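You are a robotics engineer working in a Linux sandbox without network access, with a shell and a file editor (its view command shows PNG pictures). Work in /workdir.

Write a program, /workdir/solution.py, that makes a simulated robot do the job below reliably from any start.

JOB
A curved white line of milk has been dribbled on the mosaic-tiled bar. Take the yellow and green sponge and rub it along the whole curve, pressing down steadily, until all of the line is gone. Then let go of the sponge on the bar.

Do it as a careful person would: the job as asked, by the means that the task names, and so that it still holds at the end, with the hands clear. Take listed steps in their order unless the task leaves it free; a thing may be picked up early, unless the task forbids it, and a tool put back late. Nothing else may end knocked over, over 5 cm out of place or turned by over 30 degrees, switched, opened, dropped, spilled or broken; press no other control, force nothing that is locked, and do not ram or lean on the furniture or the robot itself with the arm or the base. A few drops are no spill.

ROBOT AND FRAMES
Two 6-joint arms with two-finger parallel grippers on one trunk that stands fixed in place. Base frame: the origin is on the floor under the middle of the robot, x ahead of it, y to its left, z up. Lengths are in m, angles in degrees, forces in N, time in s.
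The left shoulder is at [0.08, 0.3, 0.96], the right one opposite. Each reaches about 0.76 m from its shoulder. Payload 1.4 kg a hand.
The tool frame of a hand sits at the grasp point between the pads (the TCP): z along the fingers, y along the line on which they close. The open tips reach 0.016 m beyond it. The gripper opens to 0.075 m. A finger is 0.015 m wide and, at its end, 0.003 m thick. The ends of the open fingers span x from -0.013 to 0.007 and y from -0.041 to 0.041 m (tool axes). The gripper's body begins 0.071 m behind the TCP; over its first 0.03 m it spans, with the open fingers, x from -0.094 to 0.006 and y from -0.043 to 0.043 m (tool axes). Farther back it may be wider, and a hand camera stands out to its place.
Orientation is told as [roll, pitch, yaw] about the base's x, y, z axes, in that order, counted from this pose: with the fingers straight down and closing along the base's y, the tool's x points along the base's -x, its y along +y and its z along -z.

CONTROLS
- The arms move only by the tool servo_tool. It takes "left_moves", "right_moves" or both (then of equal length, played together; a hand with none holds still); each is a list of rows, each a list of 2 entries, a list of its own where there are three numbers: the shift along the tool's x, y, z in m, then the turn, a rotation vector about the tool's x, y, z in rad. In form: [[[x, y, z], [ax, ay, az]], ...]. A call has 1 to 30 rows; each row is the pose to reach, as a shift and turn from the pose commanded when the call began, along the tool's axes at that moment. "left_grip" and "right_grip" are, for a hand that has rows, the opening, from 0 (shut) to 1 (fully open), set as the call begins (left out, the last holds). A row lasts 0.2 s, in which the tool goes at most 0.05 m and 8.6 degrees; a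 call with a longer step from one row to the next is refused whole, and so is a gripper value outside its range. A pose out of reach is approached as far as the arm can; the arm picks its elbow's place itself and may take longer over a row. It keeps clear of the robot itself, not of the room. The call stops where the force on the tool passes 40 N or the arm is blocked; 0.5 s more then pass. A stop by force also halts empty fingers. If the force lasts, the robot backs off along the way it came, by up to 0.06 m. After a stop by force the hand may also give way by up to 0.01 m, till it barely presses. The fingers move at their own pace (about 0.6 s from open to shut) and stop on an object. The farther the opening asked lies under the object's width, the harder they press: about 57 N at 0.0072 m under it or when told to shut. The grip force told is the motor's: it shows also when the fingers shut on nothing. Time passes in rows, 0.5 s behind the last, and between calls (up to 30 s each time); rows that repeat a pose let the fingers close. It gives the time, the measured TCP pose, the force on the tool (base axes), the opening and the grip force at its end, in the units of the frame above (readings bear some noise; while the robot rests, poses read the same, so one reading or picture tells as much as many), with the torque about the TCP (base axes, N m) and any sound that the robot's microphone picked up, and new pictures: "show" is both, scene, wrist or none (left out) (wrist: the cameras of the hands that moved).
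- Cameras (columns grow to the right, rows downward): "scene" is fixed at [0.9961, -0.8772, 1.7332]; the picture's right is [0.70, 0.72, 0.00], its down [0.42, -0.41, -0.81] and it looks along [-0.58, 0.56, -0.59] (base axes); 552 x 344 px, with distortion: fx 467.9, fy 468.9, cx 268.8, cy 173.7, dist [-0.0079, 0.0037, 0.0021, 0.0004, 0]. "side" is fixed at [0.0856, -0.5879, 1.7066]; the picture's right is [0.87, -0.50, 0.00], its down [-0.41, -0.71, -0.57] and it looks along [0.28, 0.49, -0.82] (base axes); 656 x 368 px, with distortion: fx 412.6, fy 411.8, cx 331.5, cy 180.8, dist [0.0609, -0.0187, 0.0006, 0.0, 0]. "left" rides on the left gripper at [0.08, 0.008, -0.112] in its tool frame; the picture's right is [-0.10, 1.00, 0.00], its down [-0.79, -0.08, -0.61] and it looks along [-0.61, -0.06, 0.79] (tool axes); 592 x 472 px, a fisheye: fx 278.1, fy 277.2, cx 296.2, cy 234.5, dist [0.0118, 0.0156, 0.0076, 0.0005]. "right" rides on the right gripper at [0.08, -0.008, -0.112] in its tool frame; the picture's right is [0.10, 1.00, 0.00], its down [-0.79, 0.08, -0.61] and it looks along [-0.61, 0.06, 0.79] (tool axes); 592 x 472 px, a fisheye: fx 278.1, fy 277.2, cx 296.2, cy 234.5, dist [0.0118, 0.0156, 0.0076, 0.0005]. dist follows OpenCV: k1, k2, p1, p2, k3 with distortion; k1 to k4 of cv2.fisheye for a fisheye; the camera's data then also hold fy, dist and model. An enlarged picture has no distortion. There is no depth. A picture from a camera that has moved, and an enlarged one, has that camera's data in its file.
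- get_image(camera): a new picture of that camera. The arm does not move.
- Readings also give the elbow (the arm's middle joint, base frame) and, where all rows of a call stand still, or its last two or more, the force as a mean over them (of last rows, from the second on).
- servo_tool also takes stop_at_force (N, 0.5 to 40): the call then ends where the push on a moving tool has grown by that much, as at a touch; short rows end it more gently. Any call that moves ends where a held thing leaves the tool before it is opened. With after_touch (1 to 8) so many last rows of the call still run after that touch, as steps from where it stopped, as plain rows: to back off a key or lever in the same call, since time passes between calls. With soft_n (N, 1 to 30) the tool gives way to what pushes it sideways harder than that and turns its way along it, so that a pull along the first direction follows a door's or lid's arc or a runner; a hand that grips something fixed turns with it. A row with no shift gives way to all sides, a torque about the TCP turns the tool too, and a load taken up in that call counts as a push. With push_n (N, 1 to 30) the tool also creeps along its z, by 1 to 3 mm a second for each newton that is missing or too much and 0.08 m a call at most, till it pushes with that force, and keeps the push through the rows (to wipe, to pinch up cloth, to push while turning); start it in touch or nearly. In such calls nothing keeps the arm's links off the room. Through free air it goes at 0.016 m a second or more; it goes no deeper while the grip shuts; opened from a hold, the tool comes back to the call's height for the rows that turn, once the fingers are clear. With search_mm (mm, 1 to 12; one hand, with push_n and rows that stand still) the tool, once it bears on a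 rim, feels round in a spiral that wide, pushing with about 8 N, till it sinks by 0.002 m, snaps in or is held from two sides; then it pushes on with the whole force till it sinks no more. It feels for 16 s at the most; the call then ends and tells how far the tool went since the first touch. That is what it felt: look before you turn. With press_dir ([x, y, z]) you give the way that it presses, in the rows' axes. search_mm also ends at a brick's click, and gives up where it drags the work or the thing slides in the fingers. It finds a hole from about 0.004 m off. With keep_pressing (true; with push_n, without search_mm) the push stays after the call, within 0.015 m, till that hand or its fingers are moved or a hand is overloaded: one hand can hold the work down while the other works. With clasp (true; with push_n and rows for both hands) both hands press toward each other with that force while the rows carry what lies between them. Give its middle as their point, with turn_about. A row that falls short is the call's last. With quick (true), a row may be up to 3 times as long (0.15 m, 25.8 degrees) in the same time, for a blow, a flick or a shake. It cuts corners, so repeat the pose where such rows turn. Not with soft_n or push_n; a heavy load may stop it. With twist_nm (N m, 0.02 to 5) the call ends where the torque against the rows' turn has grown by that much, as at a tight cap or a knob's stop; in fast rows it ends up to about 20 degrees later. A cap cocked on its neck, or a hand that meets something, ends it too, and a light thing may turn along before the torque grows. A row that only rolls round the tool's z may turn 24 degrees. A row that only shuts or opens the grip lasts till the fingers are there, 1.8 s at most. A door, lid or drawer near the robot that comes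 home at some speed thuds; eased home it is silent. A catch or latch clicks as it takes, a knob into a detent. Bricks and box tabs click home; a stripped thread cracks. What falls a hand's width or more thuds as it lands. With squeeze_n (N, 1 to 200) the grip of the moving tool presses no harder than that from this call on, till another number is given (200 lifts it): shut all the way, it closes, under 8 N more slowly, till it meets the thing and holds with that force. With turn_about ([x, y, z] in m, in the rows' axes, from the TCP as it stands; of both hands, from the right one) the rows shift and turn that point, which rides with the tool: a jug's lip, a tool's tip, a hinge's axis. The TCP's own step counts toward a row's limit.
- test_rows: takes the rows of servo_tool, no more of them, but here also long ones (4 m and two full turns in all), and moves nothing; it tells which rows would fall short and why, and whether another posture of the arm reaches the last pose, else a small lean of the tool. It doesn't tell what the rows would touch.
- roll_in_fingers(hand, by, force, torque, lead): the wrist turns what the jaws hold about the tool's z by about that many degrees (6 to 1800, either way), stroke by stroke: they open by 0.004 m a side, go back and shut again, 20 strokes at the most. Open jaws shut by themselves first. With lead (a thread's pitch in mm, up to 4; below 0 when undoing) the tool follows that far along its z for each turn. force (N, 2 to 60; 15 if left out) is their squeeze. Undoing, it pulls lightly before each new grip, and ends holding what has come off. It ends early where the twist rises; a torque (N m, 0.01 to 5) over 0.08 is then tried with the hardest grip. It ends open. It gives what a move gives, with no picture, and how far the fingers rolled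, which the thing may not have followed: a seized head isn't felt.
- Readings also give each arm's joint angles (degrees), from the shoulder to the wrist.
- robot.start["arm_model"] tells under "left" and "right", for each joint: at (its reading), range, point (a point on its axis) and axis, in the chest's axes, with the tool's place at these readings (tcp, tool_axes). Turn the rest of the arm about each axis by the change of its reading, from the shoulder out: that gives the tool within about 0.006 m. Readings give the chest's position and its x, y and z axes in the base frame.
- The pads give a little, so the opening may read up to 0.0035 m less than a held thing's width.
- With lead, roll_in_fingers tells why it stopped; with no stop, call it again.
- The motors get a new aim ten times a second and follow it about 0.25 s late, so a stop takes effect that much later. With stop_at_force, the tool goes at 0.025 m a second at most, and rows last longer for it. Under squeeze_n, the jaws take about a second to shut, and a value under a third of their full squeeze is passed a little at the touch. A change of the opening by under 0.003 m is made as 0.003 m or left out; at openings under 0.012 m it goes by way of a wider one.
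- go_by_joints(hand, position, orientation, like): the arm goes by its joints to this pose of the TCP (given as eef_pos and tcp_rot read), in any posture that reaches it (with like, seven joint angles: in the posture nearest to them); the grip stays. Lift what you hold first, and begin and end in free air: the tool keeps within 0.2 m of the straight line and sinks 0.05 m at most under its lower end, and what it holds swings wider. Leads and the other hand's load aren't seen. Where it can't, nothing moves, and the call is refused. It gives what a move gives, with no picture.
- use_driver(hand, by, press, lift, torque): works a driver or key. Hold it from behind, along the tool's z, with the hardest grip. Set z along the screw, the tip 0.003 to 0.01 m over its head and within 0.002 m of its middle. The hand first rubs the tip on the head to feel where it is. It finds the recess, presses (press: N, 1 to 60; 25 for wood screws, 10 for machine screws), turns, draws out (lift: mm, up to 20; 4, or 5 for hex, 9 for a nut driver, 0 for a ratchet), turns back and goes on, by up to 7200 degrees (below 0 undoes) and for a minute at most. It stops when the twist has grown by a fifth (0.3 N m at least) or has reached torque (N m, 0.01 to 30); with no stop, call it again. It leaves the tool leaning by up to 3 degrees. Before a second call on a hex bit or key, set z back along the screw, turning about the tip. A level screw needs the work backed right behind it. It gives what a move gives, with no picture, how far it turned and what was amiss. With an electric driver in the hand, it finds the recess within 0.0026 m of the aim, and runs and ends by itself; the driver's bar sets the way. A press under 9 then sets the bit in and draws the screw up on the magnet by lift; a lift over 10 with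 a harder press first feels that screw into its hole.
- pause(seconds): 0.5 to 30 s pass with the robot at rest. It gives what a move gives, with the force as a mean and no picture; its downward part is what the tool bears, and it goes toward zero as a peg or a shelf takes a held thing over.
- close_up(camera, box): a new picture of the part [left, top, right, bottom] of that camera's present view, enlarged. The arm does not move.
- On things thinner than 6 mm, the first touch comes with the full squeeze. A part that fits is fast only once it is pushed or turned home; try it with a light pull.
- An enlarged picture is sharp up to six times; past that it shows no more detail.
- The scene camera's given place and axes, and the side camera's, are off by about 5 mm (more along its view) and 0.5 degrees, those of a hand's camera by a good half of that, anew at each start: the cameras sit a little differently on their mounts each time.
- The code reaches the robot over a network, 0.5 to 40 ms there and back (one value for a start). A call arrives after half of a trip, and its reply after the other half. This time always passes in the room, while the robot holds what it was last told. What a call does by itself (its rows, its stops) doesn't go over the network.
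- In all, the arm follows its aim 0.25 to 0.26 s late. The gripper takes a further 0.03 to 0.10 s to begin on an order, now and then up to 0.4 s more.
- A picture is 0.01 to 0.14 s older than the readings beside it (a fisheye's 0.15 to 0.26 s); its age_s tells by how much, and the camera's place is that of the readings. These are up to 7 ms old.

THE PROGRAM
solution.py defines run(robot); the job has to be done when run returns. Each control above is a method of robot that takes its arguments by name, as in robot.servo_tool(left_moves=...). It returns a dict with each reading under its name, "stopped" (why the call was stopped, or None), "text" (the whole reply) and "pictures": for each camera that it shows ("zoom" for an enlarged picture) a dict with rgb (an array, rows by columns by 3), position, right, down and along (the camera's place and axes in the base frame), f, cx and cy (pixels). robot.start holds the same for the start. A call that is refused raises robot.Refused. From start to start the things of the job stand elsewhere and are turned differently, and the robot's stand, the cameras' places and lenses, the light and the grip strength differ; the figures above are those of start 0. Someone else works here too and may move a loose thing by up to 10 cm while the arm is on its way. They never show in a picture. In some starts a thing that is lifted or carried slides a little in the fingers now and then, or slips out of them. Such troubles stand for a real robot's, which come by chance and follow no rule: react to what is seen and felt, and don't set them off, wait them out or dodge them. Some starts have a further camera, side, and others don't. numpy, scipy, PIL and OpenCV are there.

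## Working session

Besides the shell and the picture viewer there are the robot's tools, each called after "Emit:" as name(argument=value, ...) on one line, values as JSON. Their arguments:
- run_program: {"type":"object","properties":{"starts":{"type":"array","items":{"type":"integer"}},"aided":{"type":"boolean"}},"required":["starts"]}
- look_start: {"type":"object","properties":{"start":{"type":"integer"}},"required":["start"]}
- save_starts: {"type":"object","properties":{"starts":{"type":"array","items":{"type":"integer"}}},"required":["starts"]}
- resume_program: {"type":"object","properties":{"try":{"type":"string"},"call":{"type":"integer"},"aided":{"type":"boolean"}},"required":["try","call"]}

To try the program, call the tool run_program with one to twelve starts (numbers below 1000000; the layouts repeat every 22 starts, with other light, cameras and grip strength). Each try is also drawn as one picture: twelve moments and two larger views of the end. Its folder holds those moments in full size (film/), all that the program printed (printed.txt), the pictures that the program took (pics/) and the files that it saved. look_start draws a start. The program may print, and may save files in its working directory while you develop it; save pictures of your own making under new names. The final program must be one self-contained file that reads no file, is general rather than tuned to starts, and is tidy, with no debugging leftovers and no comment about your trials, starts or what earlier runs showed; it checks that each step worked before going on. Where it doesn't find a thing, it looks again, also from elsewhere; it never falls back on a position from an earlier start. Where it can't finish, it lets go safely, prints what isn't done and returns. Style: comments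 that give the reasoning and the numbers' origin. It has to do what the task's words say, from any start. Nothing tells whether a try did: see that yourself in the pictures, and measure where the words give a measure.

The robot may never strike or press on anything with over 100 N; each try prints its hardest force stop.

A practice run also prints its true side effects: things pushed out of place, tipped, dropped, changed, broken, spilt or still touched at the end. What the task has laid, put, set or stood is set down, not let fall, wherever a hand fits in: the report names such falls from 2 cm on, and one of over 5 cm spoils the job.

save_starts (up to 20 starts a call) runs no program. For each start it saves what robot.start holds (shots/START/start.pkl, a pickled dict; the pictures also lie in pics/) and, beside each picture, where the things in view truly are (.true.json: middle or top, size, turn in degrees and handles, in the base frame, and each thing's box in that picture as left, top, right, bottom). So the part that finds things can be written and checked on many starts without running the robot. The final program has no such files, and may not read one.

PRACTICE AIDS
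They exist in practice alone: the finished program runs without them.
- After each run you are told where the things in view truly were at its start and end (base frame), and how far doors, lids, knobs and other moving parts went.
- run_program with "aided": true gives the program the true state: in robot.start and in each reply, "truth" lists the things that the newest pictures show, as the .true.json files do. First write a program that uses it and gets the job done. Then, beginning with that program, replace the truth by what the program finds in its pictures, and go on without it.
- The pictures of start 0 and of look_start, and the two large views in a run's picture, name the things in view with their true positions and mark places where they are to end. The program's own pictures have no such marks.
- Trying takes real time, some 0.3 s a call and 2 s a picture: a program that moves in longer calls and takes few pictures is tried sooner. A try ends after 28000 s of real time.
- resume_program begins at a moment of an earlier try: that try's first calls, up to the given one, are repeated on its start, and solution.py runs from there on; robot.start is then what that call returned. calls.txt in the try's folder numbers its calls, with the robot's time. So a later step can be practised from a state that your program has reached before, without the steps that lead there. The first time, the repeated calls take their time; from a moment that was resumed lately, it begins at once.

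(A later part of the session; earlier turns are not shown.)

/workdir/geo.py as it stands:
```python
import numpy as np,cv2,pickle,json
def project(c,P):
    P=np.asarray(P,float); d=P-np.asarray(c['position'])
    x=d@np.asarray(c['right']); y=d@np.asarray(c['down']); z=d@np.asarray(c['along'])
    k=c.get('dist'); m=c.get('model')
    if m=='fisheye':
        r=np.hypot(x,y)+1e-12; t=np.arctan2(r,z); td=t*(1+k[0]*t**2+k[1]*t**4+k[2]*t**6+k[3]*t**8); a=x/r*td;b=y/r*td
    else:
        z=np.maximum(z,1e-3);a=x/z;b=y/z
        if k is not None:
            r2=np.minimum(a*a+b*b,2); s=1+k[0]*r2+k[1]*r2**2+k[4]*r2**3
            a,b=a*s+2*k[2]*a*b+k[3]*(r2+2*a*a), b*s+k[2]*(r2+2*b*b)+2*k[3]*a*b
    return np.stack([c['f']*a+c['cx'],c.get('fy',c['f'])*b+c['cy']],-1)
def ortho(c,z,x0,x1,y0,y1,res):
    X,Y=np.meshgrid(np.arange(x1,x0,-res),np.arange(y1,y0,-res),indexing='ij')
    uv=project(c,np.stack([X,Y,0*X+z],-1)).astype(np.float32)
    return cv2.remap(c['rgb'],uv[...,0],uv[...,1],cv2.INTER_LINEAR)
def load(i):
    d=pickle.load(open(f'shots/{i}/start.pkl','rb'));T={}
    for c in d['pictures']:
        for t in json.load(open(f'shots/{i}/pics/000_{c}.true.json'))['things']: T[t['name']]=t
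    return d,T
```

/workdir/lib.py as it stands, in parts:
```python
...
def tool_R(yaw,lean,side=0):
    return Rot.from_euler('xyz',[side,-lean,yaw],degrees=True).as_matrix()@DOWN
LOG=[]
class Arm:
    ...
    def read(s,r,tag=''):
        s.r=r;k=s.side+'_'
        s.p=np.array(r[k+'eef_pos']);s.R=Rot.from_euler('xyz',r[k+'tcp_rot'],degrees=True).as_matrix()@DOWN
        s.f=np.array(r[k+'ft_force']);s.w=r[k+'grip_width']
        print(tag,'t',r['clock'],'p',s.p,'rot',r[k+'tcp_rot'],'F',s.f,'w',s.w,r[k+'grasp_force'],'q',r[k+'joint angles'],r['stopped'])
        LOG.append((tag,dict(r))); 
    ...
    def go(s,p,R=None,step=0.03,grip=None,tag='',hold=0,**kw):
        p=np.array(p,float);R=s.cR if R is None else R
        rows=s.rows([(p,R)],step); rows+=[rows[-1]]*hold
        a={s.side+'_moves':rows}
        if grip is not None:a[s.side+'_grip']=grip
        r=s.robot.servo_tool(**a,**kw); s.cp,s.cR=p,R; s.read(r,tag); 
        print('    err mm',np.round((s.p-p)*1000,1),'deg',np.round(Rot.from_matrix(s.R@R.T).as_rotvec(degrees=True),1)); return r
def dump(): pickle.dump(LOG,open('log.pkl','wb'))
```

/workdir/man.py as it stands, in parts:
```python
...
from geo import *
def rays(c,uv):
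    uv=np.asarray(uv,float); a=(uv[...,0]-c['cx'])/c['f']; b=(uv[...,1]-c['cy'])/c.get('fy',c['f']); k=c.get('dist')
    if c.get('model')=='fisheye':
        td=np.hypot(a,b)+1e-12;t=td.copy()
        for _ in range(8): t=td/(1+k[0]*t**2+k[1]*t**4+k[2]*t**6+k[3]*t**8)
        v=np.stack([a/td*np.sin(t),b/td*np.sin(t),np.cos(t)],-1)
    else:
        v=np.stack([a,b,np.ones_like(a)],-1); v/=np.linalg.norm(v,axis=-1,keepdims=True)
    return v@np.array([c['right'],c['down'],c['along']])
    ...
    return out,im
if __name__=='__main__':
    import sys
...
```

View /workdir/v/a.png

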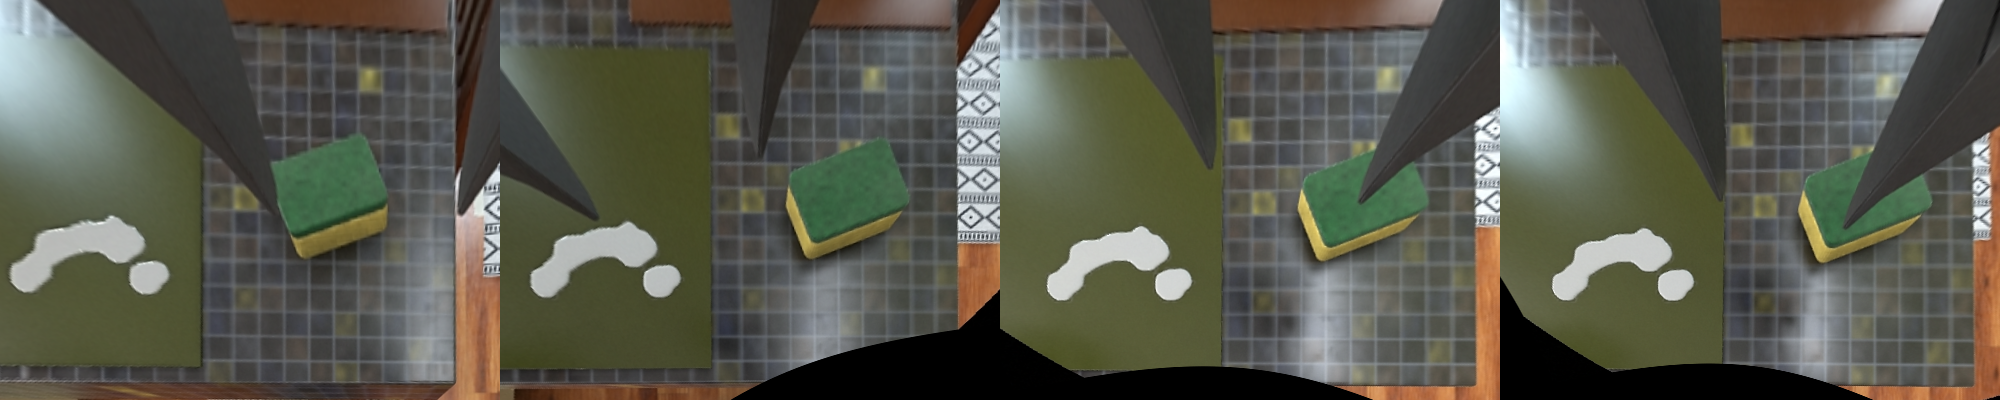

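```bash
cd /workdir; python3 - <<'E'
k=open('kin.py').read(); m=open('man.py').read(); g=open('geo.py').read()
ik=k[k.index('def ik('):k.index("if __name__")]
mm=m[m.index('def rays('):m.index("if __name__")]
gg=g[g.index('def project('):g.index('def load(')]
open('lib2.py','w').write('import cv2\n'+ik+gg+mm+'''
def ok(q): return q is not None and q[6]<0.510 and abs(q[3])<86 and abs(q[5])<115
def eased(p,R,yb):
    az=np.arctan2(p[1]-yb,p[0]-.06); n=np.array([-np.sin(az),np.cos(az),0])
    for d in range(0,60):
        R2=Rot.from_rotvec(-n*np.radians(d)).as_matrix()@R
        if ok(ik(p,R2,yb)): return R2
    return R
def goe(a,p,R,**kw):
    p=np.array(p,float); yb=-.3 if a.side=='right' else .3
    rv=Rot.from_matrix(a.cR.T@R).as_rotvec(); n=int(max(1,np.ceil(np.linalg.norm(p-a.cp)/.025),np.ceil(np.degrees(np.linalg.norm(rv))/6)))
    poses=[]
    for k in range(1,n+1):
        pk=a.cp+(p-a.cp)*k/n; poses.append((pk,eased(pk,a.cR@Rot.from_rotvec(rv*k/n).as_matrix(),yb)))
    return path(a,poses,**kw)
def path(a,poses,tag='',grip=None,step=.04,**kw):
    rows=a.rows(poses,step,8); arg={a.side+'_moves':rows}
    if grip is not None: arg[a.side+'_grip']=grip
    r=a.robot.servo_tool(**arg,**kw); a.cp,a.cR=poses[-1]; a.read(r,tag)
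    print('    err mm',np.round((a.p-a.cp)*1000,1),'deg',np.round(Rot.from_matrix(a.R@a.cR.T).as_rotvec(degrees=True),1),[l for l in r['text'].split('\\n') if not l.startswith(('left_','right_','clock','chest','right joints','left joints'))], [t['centre'] for t in r.get('truth',[]) if t['name']!='mug'])
    return r
''')
E
cat > e2.py <<'E'
def run(robot):
    a=Arm(robot,'right')
    S=[t for t in robot.start['truth'] if t['name']=='sponge'][0]
    c=np.array(S['corners'])[:,:2]; e=max([c[1]-c[0],c[2]-c[1]],key=np.linalg.norm)
    yaw=(np.degrees(np.arctan2(e[1],e[0]))+90)%180-90
    p=np.array(S['centre']); G=tool_R(yaw,20)
    goe(a,[p[0],p[1],1.02],G,show='both',tag='hover')
    goe(a,[p[0],p[1],.975],G,show='both',tag='hover2')
    a.go([p[0],p[1],.938],G,step=.01,show='both',tag='down')
    a.go(a.cp,G,grip=0,hold=4,show='both',tag='shut')
    goe(a,[p[0],p[1],.98],G,show='both',tag='lift')
    W=tool_R(30,20)
    goe(a,[.39,-.09,.98],W,show='both',tag='over')
    a.go([.39,-.09,.95],W,step=.01,tag='near')
    pd=(W.T@np.array([0,0,-1.])).tolist()
    path(a,[(a.cp,W)]*10,push_n=6,press_dir=pd,show='both',tag='press')
    for P in ([.42,-.03,.95],[.40,.07,.95]):
        path(a,[(np.array(P),W)],step=.008,push_n=6,press_dir=pd,show='both',tag='wipe')
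    a.go(a.cp+[0,0,.05],W,step=.01,show='both',tag='up')
    goe(a,[.42,-.15,1.03],tool_R(20,20),show='both',tag='look')
    dump()
E
cat lib.py lib2.py e2.py > solution.py
```

```text
(no output)
```

Emit:
run_program(starts=[0], aided=true)

```text
start 0: the program ran to its end; ended at 27 s after 12 calls; force stops 0; side effects: mat end was pushed out of place; wing sponge is still touched; picture: runs/004_start0/film.png
truly, at the start (base frame, m): sponge middle [0.49, -0.244, 0.929]; placemat middle [0.495, 0.107, 0.914], turned -90.0 degrees; mug middle [0.129, 0.607, 0.961], turned -130.0 degrees
truly, at the end (base frame, m): sponge middle [0.419, -0.154, 0.962]; placemat middle [0.521, 0.207, 0.914], turned -91.0 degrees; mug middle [0.129, 0.607, 0.961], turned -130.0 degrees
 1.2 3.7] w 0.0751 0.1 q [9.3, 36.1, 0.0, 55.7, 83.4, 109.4, 77.7] None
    err mm [ 0.3 -0.6  5.9] deg [ 0.4 -0.7  0.1] [] [[0.49, -0.244, 0.929], [0.495, 0.107, 0.914], [0.91, -0.2, 0.932], [0.92, -0.198, 0.914]]
down t 5.6 p [ 0.4888 -0.2436  0.9335] rot [-0.8, -19.7, -68.7] F [ 0.7 -0.6  0. ] w 0.0751 0.1 q [9.5, 36.0, 0.0, 66.6, 74.1, 109.4, 77.7] None
    err mm [-1.2  0.4 -4.5] deg [0.  0.8 0.2]
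shut t 8.3 p [ 0.4889 -0.2443  0.9395] rot [-0.3, -20.0, -68.9] F [-2.6 -0.4  0.5] w 0.0148 52.7 q [9.4, 35.3, 0.0, 66.3, 74.4, 109.6, 77.7] None
    err mm [-1.1 -0.3  1.5] deg [-0.1  0.3  0.1]
lift t 9.3 p [ 0.489  -0.2438  0.9832] rot [0.1, -20.1, -69.0] F [-4.9 -1.2 -3. ] w 0.0148 53.0 q [9.5, 36.5, 0.0, 54.3, 84.8, 109.6, 77.7] None
    err mm [-1.   0.2  3.2] deg [-0.1 -0.1  0.2] [] [[0.488, -0.245, 0.975], [0.495, 0.107, 0.914], [0.91, -0.2, 0.932], [0.92, -0.198, 0.914]]
over t 13.3 p [ 0.3911 -0.0928  0.9773] rot [-0.2, -19.3, 29.5] F [5.5 2.5 0.6] w 0.0144 52.0 q [32.2, 17.8, 0.0, 84.3, 58.6, 91.1, 2.5] None
    err mm [ 1.1 -2.8 -2.7] deg [-0.5  0.5 -0.6] [] [[0.392, -0.098, 0.967], [0.495, 0.107, 0.914]]
near t 14.6 p [ 0.3903 -0.0913  0.9493] rot [-0.2, -19.5, 29.7] F [-0.4 -0.4  1.1] w 0.0144 51.8 q [32.5, 17.9, 0.0, 90.6, 52.1, 91.1, 2.6] None
    err mm [ 0.3 -1.3 -0.7] deg [-0.4  0.3 -0.4]
press t 17.1 p [ 0.3912 -0.091   0.9422] rot [-0.1, -20.5, 29.8] F [1.6 1.6 6. ] w 0.0148 52.6 q [32.4, 17.2, 0.0, 93.2, 49.1, 91.1, 2.5] None
    err mm [ 1.2 -1.  -7.8] deg [ 0.2 -0.5 -0.2] [] [[0.392, -0.097, 0.935], [0.495, 0.108, 0.914]]
wipe t 19.5 p [ 0.4285 -0.037   0.9382] rot [-1.8, -23.4, 30.3] F [-7.4 -6.9  4.6] w 0.0148 53.1 q [36.5, 28.8, 0.0, 78.5, 49.7, 94.3, 5.7] None
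    err mm [  8.5  -7.  -11.8] deg [ 0.3 -3.8 -0.4] [] [[0.431, -0.045, 0.933], [0.518, 0.144, 0.914]]
wipe t 22.6 p [0.4218 0.0635 0.9374] rot [-2.2, -26.5, 29.6] F [-5.1 -7.5  7.4] w 0.0148 53.2 q [46.9, 42.6, 0.0, 57.0, 55.6, 99.7, 15.7] None
    err mm [ 21.8  -6.5 -12.6] deg [ 1.5 -6.6 -1.3] [] [[0.427, 0.055, 0.933], [0.521, 0.206, 0.914]]
up t 24.3 p [0.4045 0.0665 0.9483] rot [-0.7, -20.7, 30.3] F [-5.6 -6.4 -2.9] w 0.0144 52.4 q [47.6, 47.4, 0.0, 44.8, 68.1, 96.8, 16.3] None
    err mm [  4.5  -3.5 -51.7] deg [-0.2 -0.9  0.1]
look t 26.7 p [ 0.4201 -0.1492  0.9718] rot [-0.6, -19.4, 20.2] F [5.9 2.2 2.8] w 0.0144 51.9 q [23.1, 17.7, 0.0, 85.7, 57.3, 91.6, 2.7] None
    err mm [  0.1   0.8 -58.2] deg [-0.7  0.4 -0. ] [] [[0.419, -0.154, 0.962], [0.521, 0.207, 0.914]]
```

View /workdir/runs/004_start0/film.png

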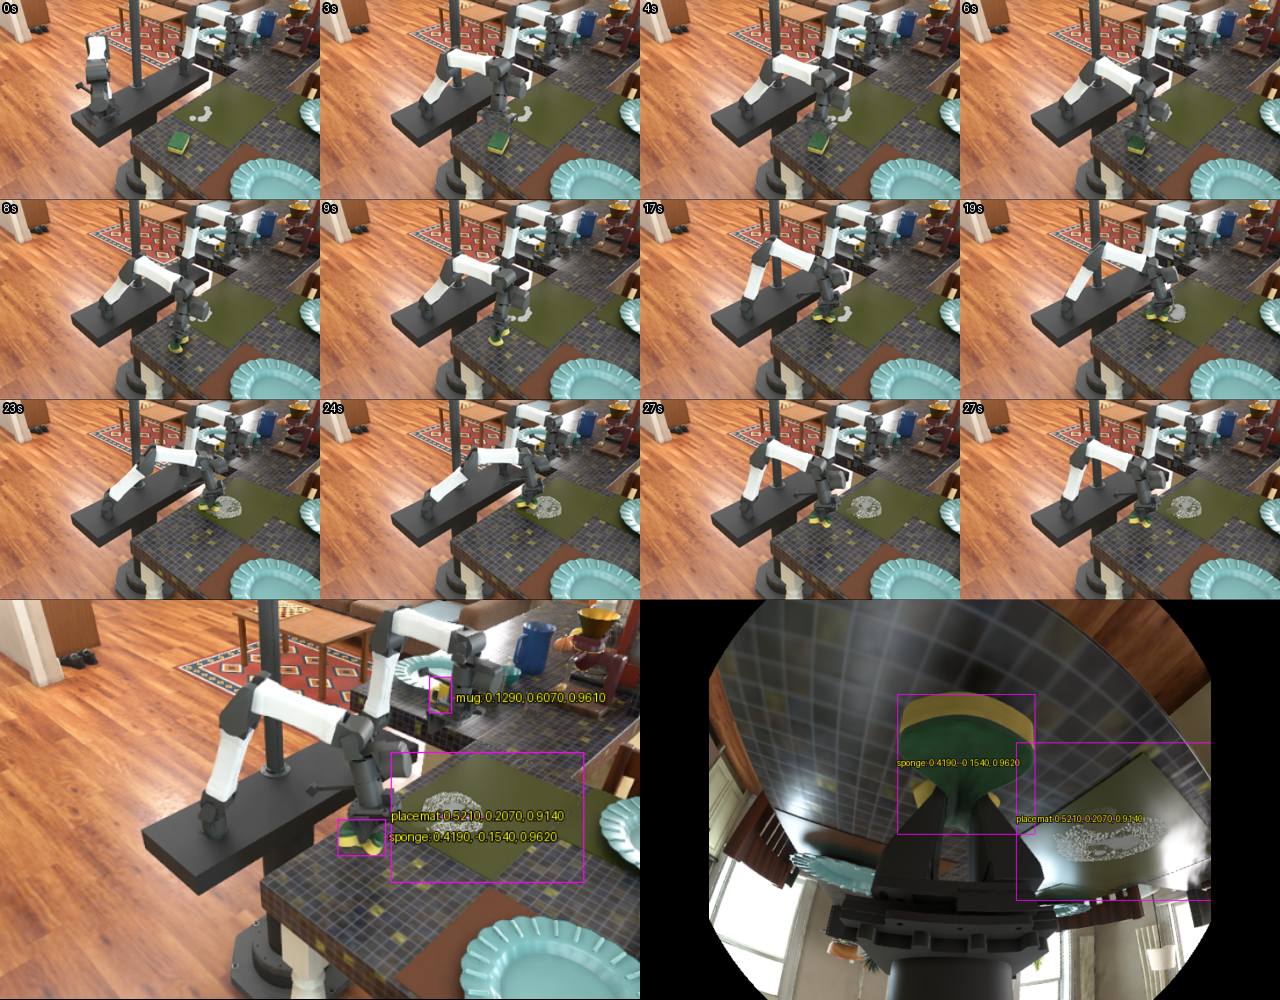

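```bash
cd /workdir; cat > tile.py <<'E'
import sys,cv2,numpy as np
out=sys.argv[1];cols=int(sys.argv[2]);w=int(sys.argv[3]);ims=[]
for f in sys.argv[4:]:
    im=cv2.imread(f); h=int(w*0.78); s=min(w/im.shape[1],h/im.shape[0]); im=cv2.resize(im,None,fx=s,fy=s,interpolation=cv2.INTER_AREA)
    c=np.zeros((h,w,3),np.uint8); c[:im.shape[0],:im.shape[1]]=im[:h,:w]; cv2.putText(c,f.split('/')[-1][:-4],(3,14),0,.45,(255,255,255),1); ims.append(c)
while len(ims)%cols: ims.append(ims[0]*0)
cv2.imwrite(out,np.vstack([np.hstack(ims[k:k+cols]) for k in range(0,len(ims),cols)]))
E
P=runs/004_start0/pics; ls $P/*right.png; python3 tile.py v/a.png 3 480 $P/00[2-9]_right.png $P/010_right.png
```

```text
runs/004_start0/pics/000_right.png
runs/004_start0/pics/001_right.png
runs/004_start0/pics/002_right.png
runs/004_start0/pics/003_right.png
runs/004_start0/pics/004_right.png
runs/004_start0/pics/005_right.png
runs/004_start0/pics/006_right.png
runs/004_start0/pics/008_right.png
runs/004_start0/pics/009_right.png
runs/004_start0/pics/010_right.png
runs/004_start0/pics/011_right.png
runs/004_start0/pics/012_right.png
```

View /workdir/v/a.png

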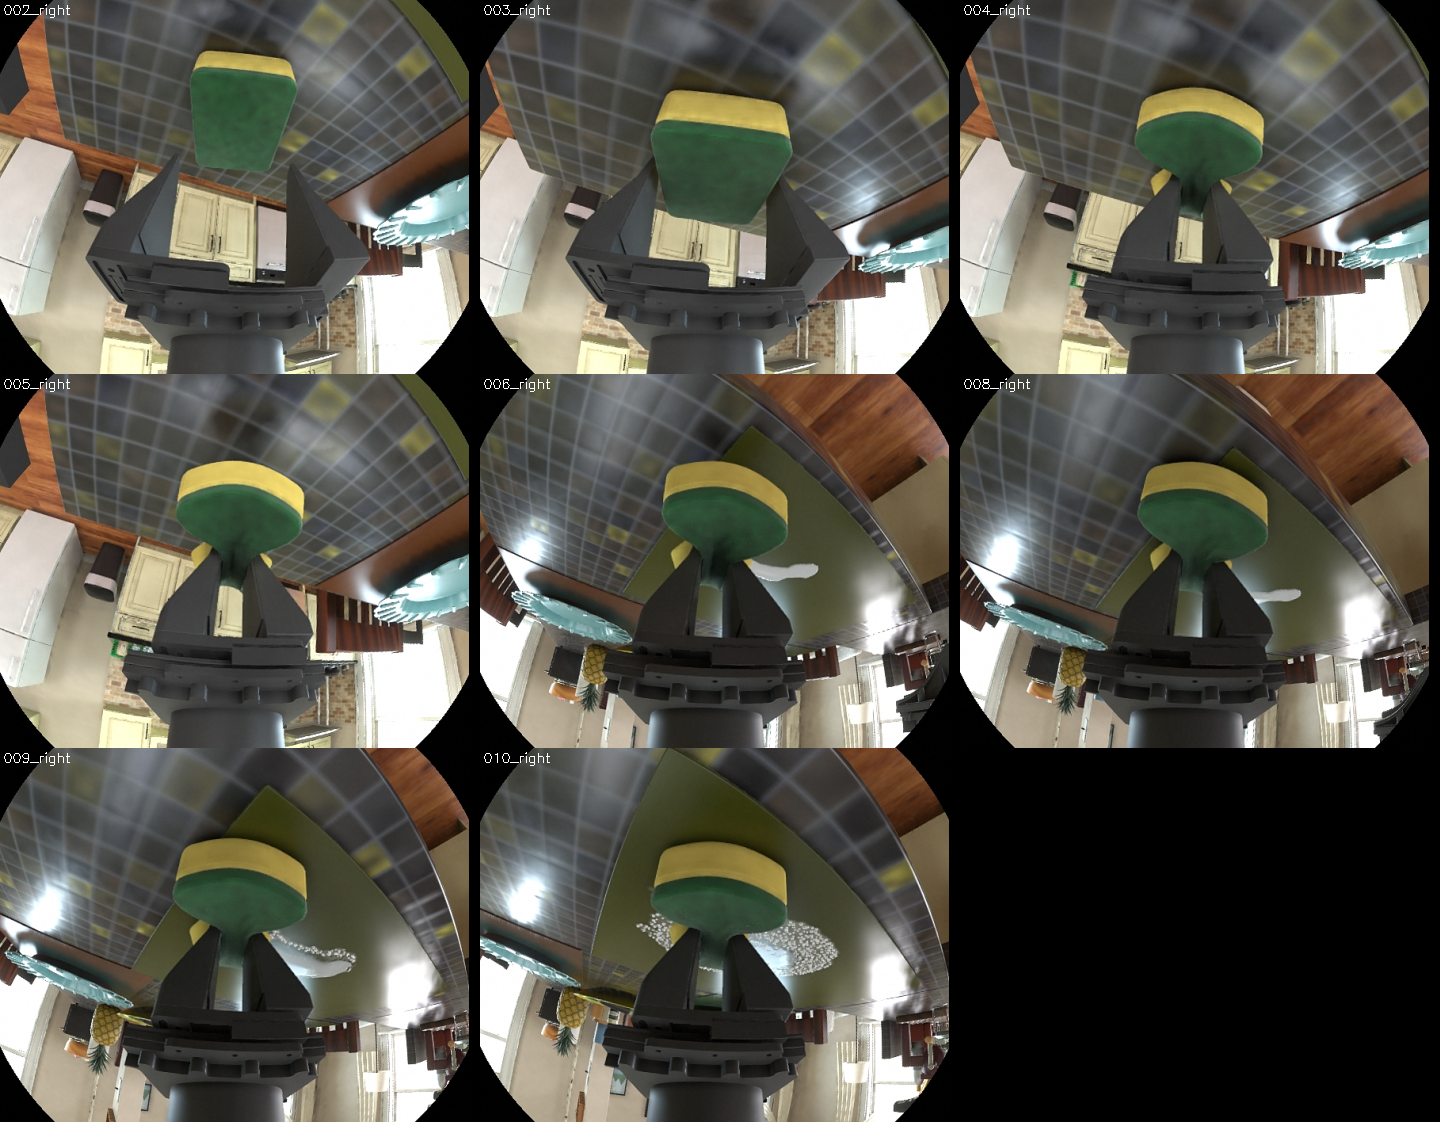

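```bash
cd /workdir; cat runs/004_start0/printed.txt | head -5 | cut -c1-250; ls runs/004_start0/film; python3 - <<'E'
from man import *
L=pickle.load(open('runs/004_start0/log.pkl','rb'))
ims=[]
for k in (1,9,10,12):
    c=L[k][1]['pictures']['scene']; ims.append(ortho(c,.916,.3,.65,-.15,.25,.001)[:350,:400])
c=L[12][1]['pictures']['right']
b=cv2.resize(c['rgb'][190:330,340:580],(800,466),interpolation=cv2.INTER_CUBIC)
c=L[10][1]['pictures']['right']
b2=cv2.resize(c['rgb'][170:310,210:450],(800,466),interpolation=cv2.INTER_CUBIC)
cv2.imwrite('v/a.png',np.vstack([np.hstack(ims),np.hstack([b2,b])])[...,::-1])
print(L[12][1]['truth'])
E
```

```text
 t 0.0 p [ 0.238  -0.4615  1.0341] rot [0.0, -0.4, -0.4] F [-0.4 -0.8 -0.9] w 0.0751 0.0 q [-36.2, 1.3, 0.0, 90.8, 87.5, 89.8, -35.9] None
hover t 3.4 p [ 0.4881 -0.2435  1.021 ] rot [6.3, -20.8, -71.2] F [-10.6  -3.6  -6. ] w 0.0751 0.0 q [9.4, 31.6, 0.0, 53.8, 84.5, 109.3, 77.7] None
    err mm [-1.9  0.5  1. ] deg [0.5 0.1 0.2] [] [[0.49, -0.244, 0.929], [0.495, 0.107, 0.914], [0.91, -0.2, 0.932], [0.92, -0.198, 0.914]]
hover2 t 4.3 p [ 0.4903 -0.2446  0.9809] rot [0.8, -19.9, -69.3] F [5.6 1.2 3.7] w 0.0751 0.1 q [9.3, 36.1, 0.0, 55.7, 83.4, 109.4, 77.7] None
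    err mm [ 0.3 -0.6  5.9] deg [ 0.4 -0.7  0.1] [] [[0.49, -0.244, 0.929], [0.495, 0.107, 0.914], [0.91, -0.2, 0.932], [0.92, -0.198, 0.914]]
00_0s.png
01_3s.png
02_4s.png
03_6s.png
04_8s.png
05_9s.png
06_17s.png
07_19s.png
08_23s.png
09_24s.png
10_27s.png
11_27s.png
[{'name': 'sponge', 'centre': [0.419, -0.154, 0.962], 'corners': [[0.466, -0.164, 0.956], [0.449, -0.116, 0.956], [0.373, -0.135, 0.952], [0.394, -0.197, 0.952]], 'top_z': 0.982}, {'name': 'placemat', 'centre': [0.521, 0.207, 0.914], 'size': [0.445, 0.32, 0.003], 'yaw': -91.0, 'tilt': 0, 'foot_top_z': [0.913, 0.916]}, {'name': 'mug', 'centre': [0.129, 0.607, 0.961], 'size': [0.117, 0.084, 0.095], 'yaw': -130.0, 'tilt': 0, 'foot_top_z': [0.913, 1.008]}]
```

View /workdir/v/a.png

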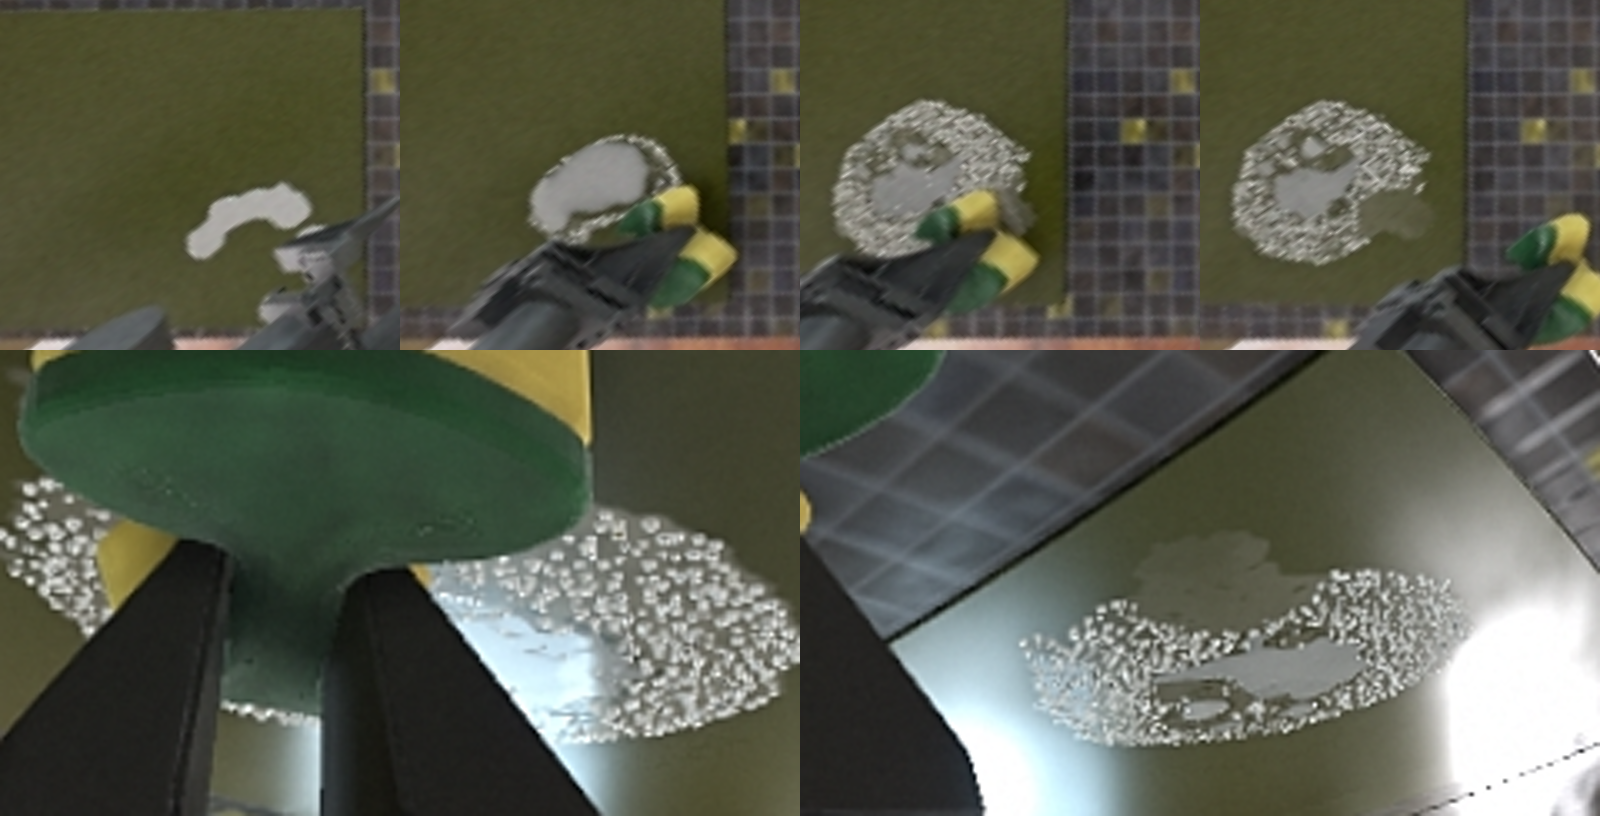

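```bash
cd /workdir; cat > e3.py <<'E'
def snap(robot,tag,cam='scene',box=[300,160,440,250]):
    r=robot.close_up(camera=cam,box=box); LOG.append((tag,dict(r)))
def run(robot):
    a=Arm(robot,'right'); b=Arm(robot,'left')
    S=[t for t in robot.start['truth'] if t['name']=='sponge'][0]
    c=np.array(S['corners'])[:,:2]; e=max([c[1]-c[0],c[2]-c[1]],key=np.linalg.norm)
    yaw=(np.degrees(np.arctan2(e[1],e[0]))+90)%180-90
    p=np.array(S['centre']); G=tool_R(yaw,20)
    goe(a,[p[0],p[1],1.02],G,tag='hover')
    goe(a,[p[0],p[1],.975],G,tag='hover2')
    a.go([p[0],p[1],.940],G,step=.01,tag='down')
    a.go(a.cp,G,grip=0,hold=8,squeeze_n=14,show='wrist',tag='shut')
    goe(a,[p[0],p[1],.98],G,show='wrist',tag='lift')
    snap(robot,'before')
    H=tool_R(0,5)
    goe(b,[.41,.25,.98],H,tag='hover L')
    b.go([.41,.25,.94],H,step=.01,tag='near L')
    path(b,[(b.cp,H)]*15,push_n=12,press_dir=(H.T@np.array([0,0,-1.])).tolist(),keep_pressing=True,show='wrist',tag='press L')
    robot.pause(seconds=3)
    snap(robot,'held')
    W=tool_R(30,20)
    goe(a,[.39,-.09,.98],W,tag='over')
    a.go([.39,-.09,.95],W,step=.01,tag='near')
    pd=(W.T@np.array([0,0,-1.])).tolist()
    path(a,[(a.cp,W)]*10,push_n=4,press_dir=pd,show='wrist',tag='press')
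    snap(robot,'pressed')
    robot.pause(seconds=3)
    snap(robot,'pressed+3')
    for P in ([.42,-.03,.95],[.40,.06,.95],[.42,-.03,.95],[.39,-.09,.95]):
        path(a,[(np.array(P),W)],step=.006,push_n=4,press_dir=pd,show='wrist',tag='wipe')
        print('   left',a.r['left_eef_pos'],a.r['left_ft_force'])
        snap(robot,'wipe')
    a.go(a.cp+[0,0,.08],W,step=.01,tag='up'); a.cp,a.cR=a.p,a.R
    goe(a,[.42,-.2,1.03],tool_R(20,20),show='wrist',tag='look')
    snap(robot,'after')
    dump()
E
cat lib.py lib2.py e3.py > solution.py
```

```text
(no output)
```

Emit:
run_program(starts=[0], aided=true)

```text
start 0: the program ran to its end; ended at 51 s after 28 calls; force stops 0; side effects: mat end is still touched; wing sponge is still touched; picture: runs/005_start0/film.png
truly, at the start (base frame, m): sponge middle [0.49, -0.244, 0.929]; placemat middle [0.495, 0.107, 0.914], turned -90.0 degrees; mug middle [0.129, 0.607, 0.961], turned -130.0 degrees
truly, at the end (base frame, m): sponge middle [0.42, -0.205, 1.019]; placemat middle [0.496, 0.107, 0.914], turned -90.0 degrees
 13. ] w 0.0747 0.1 q [7.3, 22.2, 0.0, 88.3, 63.1, 90.1, 7.1] None
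    err mm [ 0.2 -0.2 -8.7] deg [-0.7 -1.4 -0.3] [] [[0.489, -0.244, 0.974], [0.495, 0.107, 0.914], [0.91, -0.2, 0.932], [0.92, -0.198, 0.914]]
over t 26.4 p [ 0.3911 -0.0917  0.9783] rot [-0.1, -19.5, 29.4] F [4.6 2.2 1.8] w 0.0366 8.4 q [32.3, 17.8, 0.0, 84.2, 58.6, 91.1, 2.8] None
    err mm [ 1.1 -1.7 -1.7] deg [-0.3  0.4 -0.6] [] [[0.392, -0.098, 0.967], [0.495, 0.107, 0.914]]
near t 27.7 p [ 0.3912 -0.0914  0.9496] rot [-0.1, -19.8, 29.4] F [4.3 1.6 3.3] w 0.0366 9.0 q [32.4, 17.7, 0.0, 90.8, 51.7, 91.1, 2.8] None
    err mm [ 1.2 -1.4 -0.4] deg [-0.2  0.1 -0.6]
press t 30.2 p [ 0.3919 -0.09    0.9396] rot [-0.1, -20.5, 29.6] F [3.3 1.  5.4] w 0.0366 9.2 q [32.5, 17.5, 0.0, 93.5, 48.6, 91.1, 2.7] None
    err mm [  1.9   0.  -10.4] deg [ 0.2 -0.5 -0.4] [] [[0.392, -0.097, 0.932], [0.495, 0.107, 0.914]]
wipe t 36.7 p [ 0.4119 -0.0576  0.9355] rot [-3.9, -17.5, 30.6] F [-7.7 -8.2  5.2] w 0.0366 9.5 q [36.2, 28.8, 0.0, 78.2, 56.1, 95.6, 5.4] None
    err mm [ -8.1 -27.6 -14.5] deg [-4.4  0.3 -0.7] [] [[0.412, -0.067, 0.932], [0.496, 0.107, 0.914]]
   left [0.4106, 0.2497, 0.9311] [3.0, 1.2, 15.7]
wipe t 40.4 p [0.4131 0.0282 0.9368] rot [-6.2, -21.3, 30.6] F [-4.3 -9.4  5.5] w 0.0337 9.6 q [45.6, 40.7, 0.0, 59.3, 60.9, 101.5, 14.3] None
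    err mm [ 13.1 -31.8 -13.2] deg [-4.4 -4.  -1.6] [] [[0.417, 0.017, 0.932], [0.496, 0.108, 0.914]]
   left [0.4107, 0.25, 0.931] [3.2, 1.0, 15.4]
wipe t 44.1 p [ 0.4287 -0.0033  0.9375] rot [3.5, -26.0, 29.7] F [1.4 5.3 6. ] w 0.0337 10.7 q [38.2, 30.7, 0.0, 76.4, 46.7, 90.3, 7.7] None
    err mm [  8.7  26.7 -12.5] deg [ 5.8 -3.6  1.1] [] [[0.428, -0.004, 0.932], [0.496, 0.108, 0.914]]
   left [0.4107, 0.2497, 0.9311] [2.7, 0.8, 14.7]
wipe t 47.1 p [ 0.4127 -0.0638  0.9369] rot [2.1, -28.4, 29.7] F [4.  5.1 5.9] w 0.0337 10.8 q [33.3, 17.7, 0.0, 95.8, 38.1, 89.6, 3.2] None
    err mm [ 22.7  26.2 -13.1] deg [ 5.8 -6.3  0.6] [] [[0.414, -0.065, 0.932], [0.496, 0.107, 0.914]]
   left [0.4107, 0.2495, 0.9311] [3.1, 0.6, 14.1]
up t 49.4 p [ 0.3876 -0.088   0.9905] rot [0.6, -19.8, 29.9] F [-6.5 -3.5 -4.5] w 0.0337 10.2 q [32.8, 17.3, 0.0, 82.0, 60.9, 90.4, 2.7] None
    err mm [ -2.4   2.  -39.5] deg [0.4 0.5 0.1]
look t 51.0 p [ 0.4223 -0.2022  1.0296] rot [-0.9, -19.7, 20.0] F [-5.3 -1.9 -5. ] w 0.0337 10.0 q [15.3, 15.3, 0.0, 75.6, 69.4, 89.3, -4.4] None
    err mm [ 2.3 -2.2 -0.4] deg [-0.9 -0.  -0.3] [] [[0.42, -0.205, 1.019], [0.496, 0.107, 0.914]]
```

```bash
cd /workdir; P=runs/005_start0/pics; python3 tile.py v/a.png 4 400 $P/*zoom.png $(ls $P/*right.png | tail -3)
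```

```text
(no output)
```

View /workdir/v/a.png

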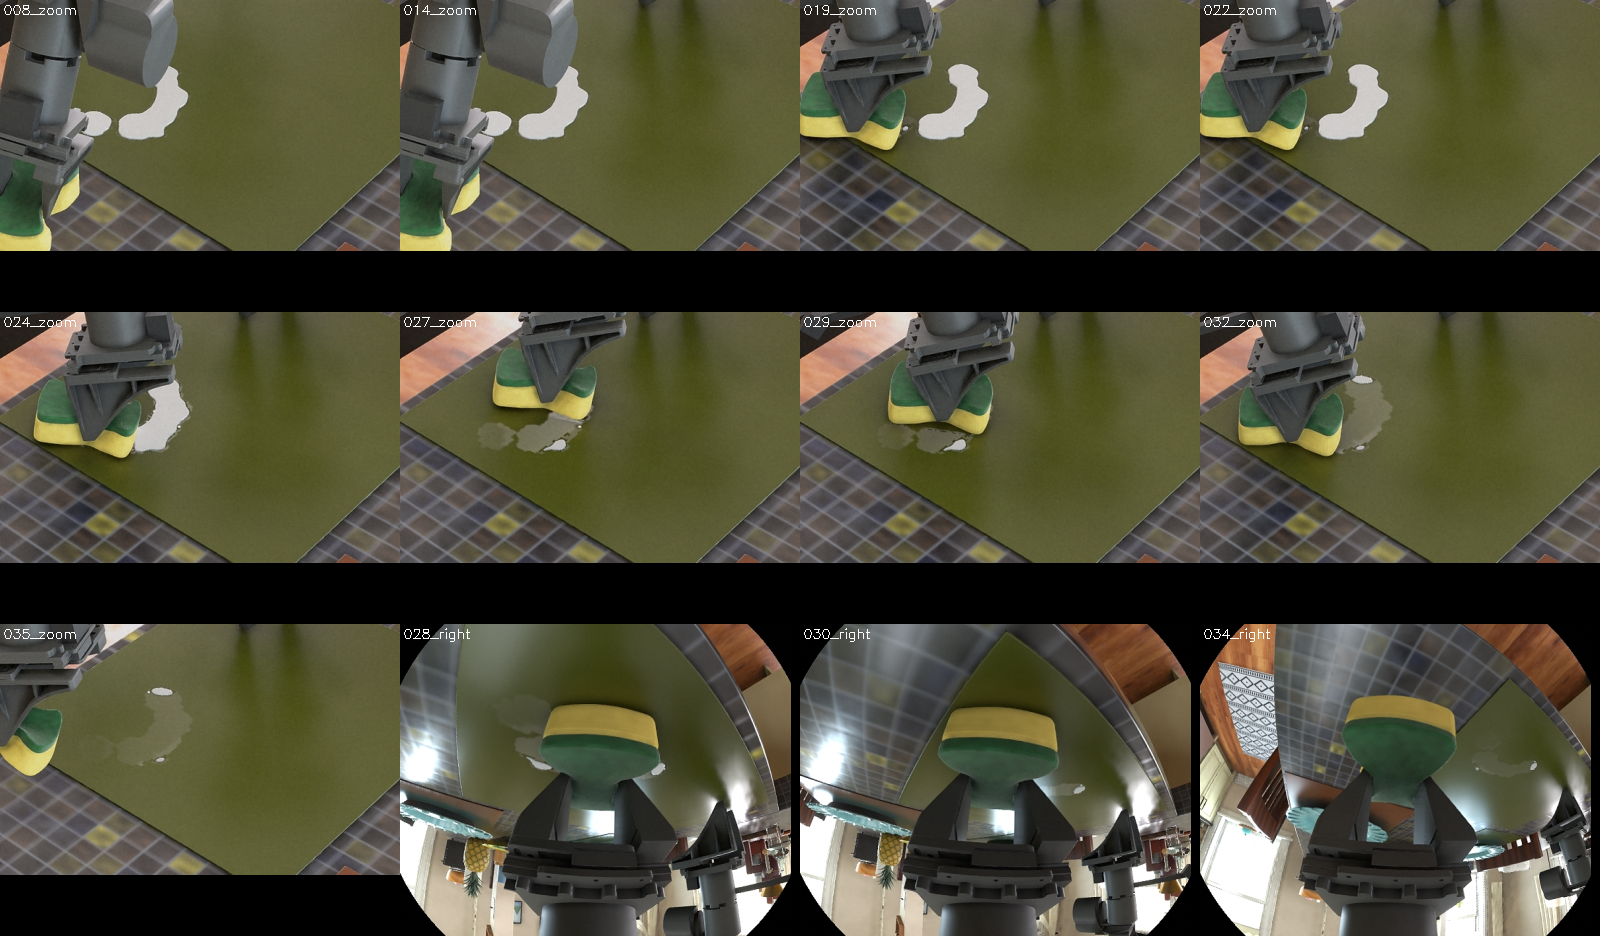

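```bash
cd /workdir; cat > e4.py <<'E'
def snap(robot,tag,cam='scene',box=[300,160,400,230]):
    r=robot.close_up(camera=cam,box=box); LOG.append((tag,dict(r)))
def run(robot):
    a=Arm(robot,'right'); b=Arm(robot,'left')
    S=[t for t in robot.start['truth'] if t['name']=='sponge'][0]
    c=np.array(S['corners'])[:,:2]; e=max([c[1]-c[0],c[2]-c[1]],key=np.linalg.norm)
    yaw=(np.degrees(np.arctan2(e[1],e[0]))+90)%180-90
    p=np.array(S['centre']); G=tool_R(yaw,20)
    snap(robot,'before')
    goe(a,[p[0],p[1],1.02],G,tag='hover')
    goe(a,[p[0],p[1],.975],G,tag='hover2')
    a.go([p[0],p[1],.944],G,step=.01,tag='down')
    a.go(a.cp,G,grip=0,hold=8,squeeze_n=18,show='wrist',tag='shut')
    goe(a,[p[0],p[1],.98],G,show='wrist',tag='lift')
    H=tool_R(0,5)
    goe(b,[.43,.25,.98],H,tag='hover L')
    b.go([.43,.25,.94],H,step=.01,tag='near L')
    path(b,[(b.cp,H)]*15,push_n=12,press_dir=(H.T@np.array([0,0,-1.])).tolist(),keep_pressing=True,show='wrist',tag='press L')
    W=tool_R(25,20)
    C=np.array([[.415,-.085],[.423,-.069],[.455,-.035],[.455,.007],[.415,.043],[.41,.055]])
    from scipy.interpolate import interp1d
    s=np.r_[0,np.cumsum(np.linalg.norm(np.diff(C,axis=0),axis=1))]; C=interp1d(s,C,axis=0)(np.linspace(0,s[-1],24))
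    pd=(W.T@np.array([0,0,-1.])).tolist()
    for rep in range(5):
        goe(a,[*C[0],.98],W,tag='over')
        a.go([*C[0],.95],W,step=.01,tag='near')
        path(a,[(a.cp,W)]*8,push_n=5,press_dir=pd,tag='press')
        for d in (1,-1):
            P=C[::d]; ch=(P[-1]-P[0])/np.linalg.norm(P[-1]-P[0])
            Q=P+0.027*ch+[-.008,-.003]
            path(a,[(np.array([*q,.95]),W) for q in Q],step=.015,push_n=5,press_dir=pd,show='wrist',tag='wipe')
            print('   want',P[-1],'left',a.r['left_eef_pos'],a.r['left_ft_force'])
        a.go(a.cp+[0,0,.08],W,step=.01,tag='up'); a.cp,a.cR=a.p,a.R
        goe(a,[.40,-.22,.98],W,show='wrist',tag='look')
        snap(robot,'after')
    dump()
E
cat lib.py lib2.py e4.py > solution.py
```

```text
(no output)
```

Emit:
run_program(starts=[0], aided=true)

```text
start 0: the program ran to its end; ended at 124 s after 49 calls; force stops 0; side effects: mat end is still touched; wing sponge is still touched; picture: runs/006_start0/film.png
truly, at the start (base frame, m): sponge middle [0.49, -0.244, 0.929]; placemat middle [0.495, 0.107, 0.914], turned -90.0 degrees; mug middle [0.129, 0.607, 0.961], turned -130.0 degrees
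truly, at the end (base frame, m): sponge middle [0.401, -0.226, 0.963]; placemat middle [0.497, 0.106, 0.914], turned -90.0 degrees
e t 100.1 p [ 0.4438 -0.082   0.9412] rot [3.3, -31.2, 24.6] F [4.2 6.  7.4] w 0.0252 16.3 q [28.8, 18.7, 0.0, 94.3, 35.6, 88.9, 3.6] None
    err mm [35.8 33.  -8.8] deg [ 7.4 -8.9  1. ] [] [[0.447, -0.081, 0.933], [0.496, 0.106, 0.914]]
   want [ 0.415 -0.085] left [0.4306, 0.2492, 0.931] [1.4, -0.5, 13.7]
up t 102.4 p [ 0.4105 -0.1151  0.988 ] rot [-0.1, -20.0, 25.1] F [-4.5 -3.2 -2.7] w 0.0248 14.6 q [28.0, 18.6, 0.0, 81.0, 60.5, 91.0, 2.7] None
    err mm [  2.5  -0.1 -42. ] deg [-0.1 -0.   0.1]
look t 103.9 p [ 0.4028 -0.2216  0.9788] rot [-0.9, -19.2, 25.0] F [3.7 0.6 4.1] w 0.0248 13.7 q [12.8, 9.2, 0.0, 94.7, 57.2, 86.9, -11.5] None
    err mm [ 2.8 -1.6 -1.2] deg [-1.1  0.4 -0.3] [] [[0.401, -0.225, 0.963], [0.496, 0.106, 0.914]]
over t 105.6 p [ 0.4162 -0.0875  0.9778] rot [-0.4, -20.1, 25.5] F [-6.9 -3.9 -4.3] w 0.0248 13.9 q [31.2, 22.7, 0.0, 77.6, 59.7, 92.4, 5.4] None
    err mm [ 1.2 -2.5 -2.2] deg [-0.3 -0.3  0.4] [] [[0.417, -0.093, 0.961], [0.496, 0.106, 0.914]]
near t 106.9 p [ 0.4182 -0.087   0.9532] rot [-0.3, -20.4, 25.2] F [1.1 1.  2.8] w 0.0248 14.7 q [31.1, 22.8, 0.0, 83.1, 53.8, 92.3, 5.6] None
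    err mm [ 3.2 -2.   3.2] deg [-0.1 -0.5  0.1]
press t 109.0 p [ 0.4187 -0.0863  0.9464] rot [-0.3, -20.9, 25.2] F [2.9 0.8 5.3] w 0.0252 15.9 q [31.2, 22.6, 0.0, 85.1, 51.5, 92.4, 5.6] None
    err mm [ 3.7 -1.3 -3.6] deg [ 0.1 -0.9  0.1] [] [[0.419, -0.092, 0.934], [0.496, 0.106, 0.914]]
wipe t 114.5 p [0.4316 0.0572 0.9414] rot [-5.0, -26.1, 24.9] F [-3.  -9.4  6.4] w 0.0252 15.9 q [46.7, 46.4, 0.0, 49.3, 61.7, 104.1, 20.2] None
    err mm [ 30.6 -21.8  -8.6] deg [-1.6 -7.5 -2.1] [] [[0.439, 0.045, 0.933], [0.496, 0.106, 0.914]]
   want [0.41  0.055] left [0.4308, 0.2494, 0.9309] [-0.8, 1.1, 13.3]
wipe t 120.5 p [ 0.4424 -0.0827  0.9413] rot [3.5, -31.5, 24.4] F [3.9 5.5 7.3] w 0.0252 16.6 q [28.8, 18.2, 0.0, 95.2, 35.0, 88.8, 3.8] None
    err mm [34.4 32.3 -8.7] deg [ 7.7 -9.1  0.9] [] [[0.445, -0.081, 0.933], [0.497, 0.106, 0.914]]
   want [ 0.415 -0.085] left [0.4308, 0.249, 0.9309] [0.3, 0.5, 13.8]
up t 122.8 p [ 0.4082 -0.1144  0.9869] rot [0.1, -20.3, 24.8] F [-4.9 -3.1 -2.9] w 0.0248 13.6 q [28.1, 17.8, 0.0, 82.3, 59.7, 91.0, 3.1] None
    err mm [  0.2   0.6 -43.1] deg [ 0.2 -0.2 -0.2]
look t 124.3 p [ 0.4034 -0.222   0.9788] rot [-0.6, -19.2, 25.0] F [6.2 1.5 3.1] w 0.0248 14.4 q [12.6, 9.3, 0.0, 94.5, 57.3, 86.6, -11.7] None
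    err mm [ 3.4 -2.  -1.2] deg [-0.9  0.5 -0.2] [] [[0.401, -0.226, 0.963], [0.497, 0.106, 0.914]]
```

```bash
cd /workdir; python3 - <<'E'
from man import *
L=pickle.load(open('runs/006_start0/log.pkl','rb'))
ims=[];en=[]
for t,r in L:
    if t in('before','after'):
        im=ortho(r['pictures']['zoom'],.916,.36,.51,-.12,.09,.0008)[:186,:262]; ims.append(im)
        g=im.astype(np.float32); b=cv2.GaussianBlur(g[...,2],(0,0),1.0); bg=np.median(b)
        en.append(np.dstack([np.clip((b-bg)*8+100,0,255).astype(np.uint8)]*3))
W=[cv2.resize(r['pictures']['right']['rgb'],(524,418)) for t,r in L if t=='wipe']
cv2.imwrite('v/a.png',np.vstack([np.hstack(ims),np.hstack(en),np.hstack([W[0],W[1],W[-1]])])[...,::-1])
E
grep -A1 -E "^(shut|lift|down)" runs/006_start0/printed.txt | cut -c1-200
```

```text
down t 5.7 p [ 0.4902 -0.2435  0.9415] rot [-0.6, -19.7, -68.8] F [8.4 2.2 2.4] w 0.0751 0.0 q [9.4, 36.2, 0.0, 64.5, 75.8, 109.4, 77.7] None
    err mm [ 0.2  0.5 -2.5] deg [0.1 0.6 0.1]
shut t 12.0 p [ 0.4893 -0.2441  0.9448] rot [-0.2, -20.0, -69.0] F [1.3 0.9 1. ] w 0.0255 14.5 q [9.5, 35.5, 0.0, 64.8, 75.7, 109.7, 77.8] None
    err mm [-0.7 -0.1  0.8] deg [-0.1  0.2  0.1]
lift t 13.4 p [ 0.4888 -0.2442  0.983 ] rot [0.2, -20.1, -69.2] F [-5.8 -1.5 -2.7] w 0.0248 14.3 q [9.5, 36.4, 0.0, 54.6, 84.7, 109.7, 77.8] None
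    err mm [-1.2 -0.2  3. ] deg [-0.  -0.2  0. ] [] [[0.488, -0.245, 0.969], [0.495, 0.107, 0.914], [0.91, -0.2, 0.932], [0.92, -0.198, 0.914]]
```

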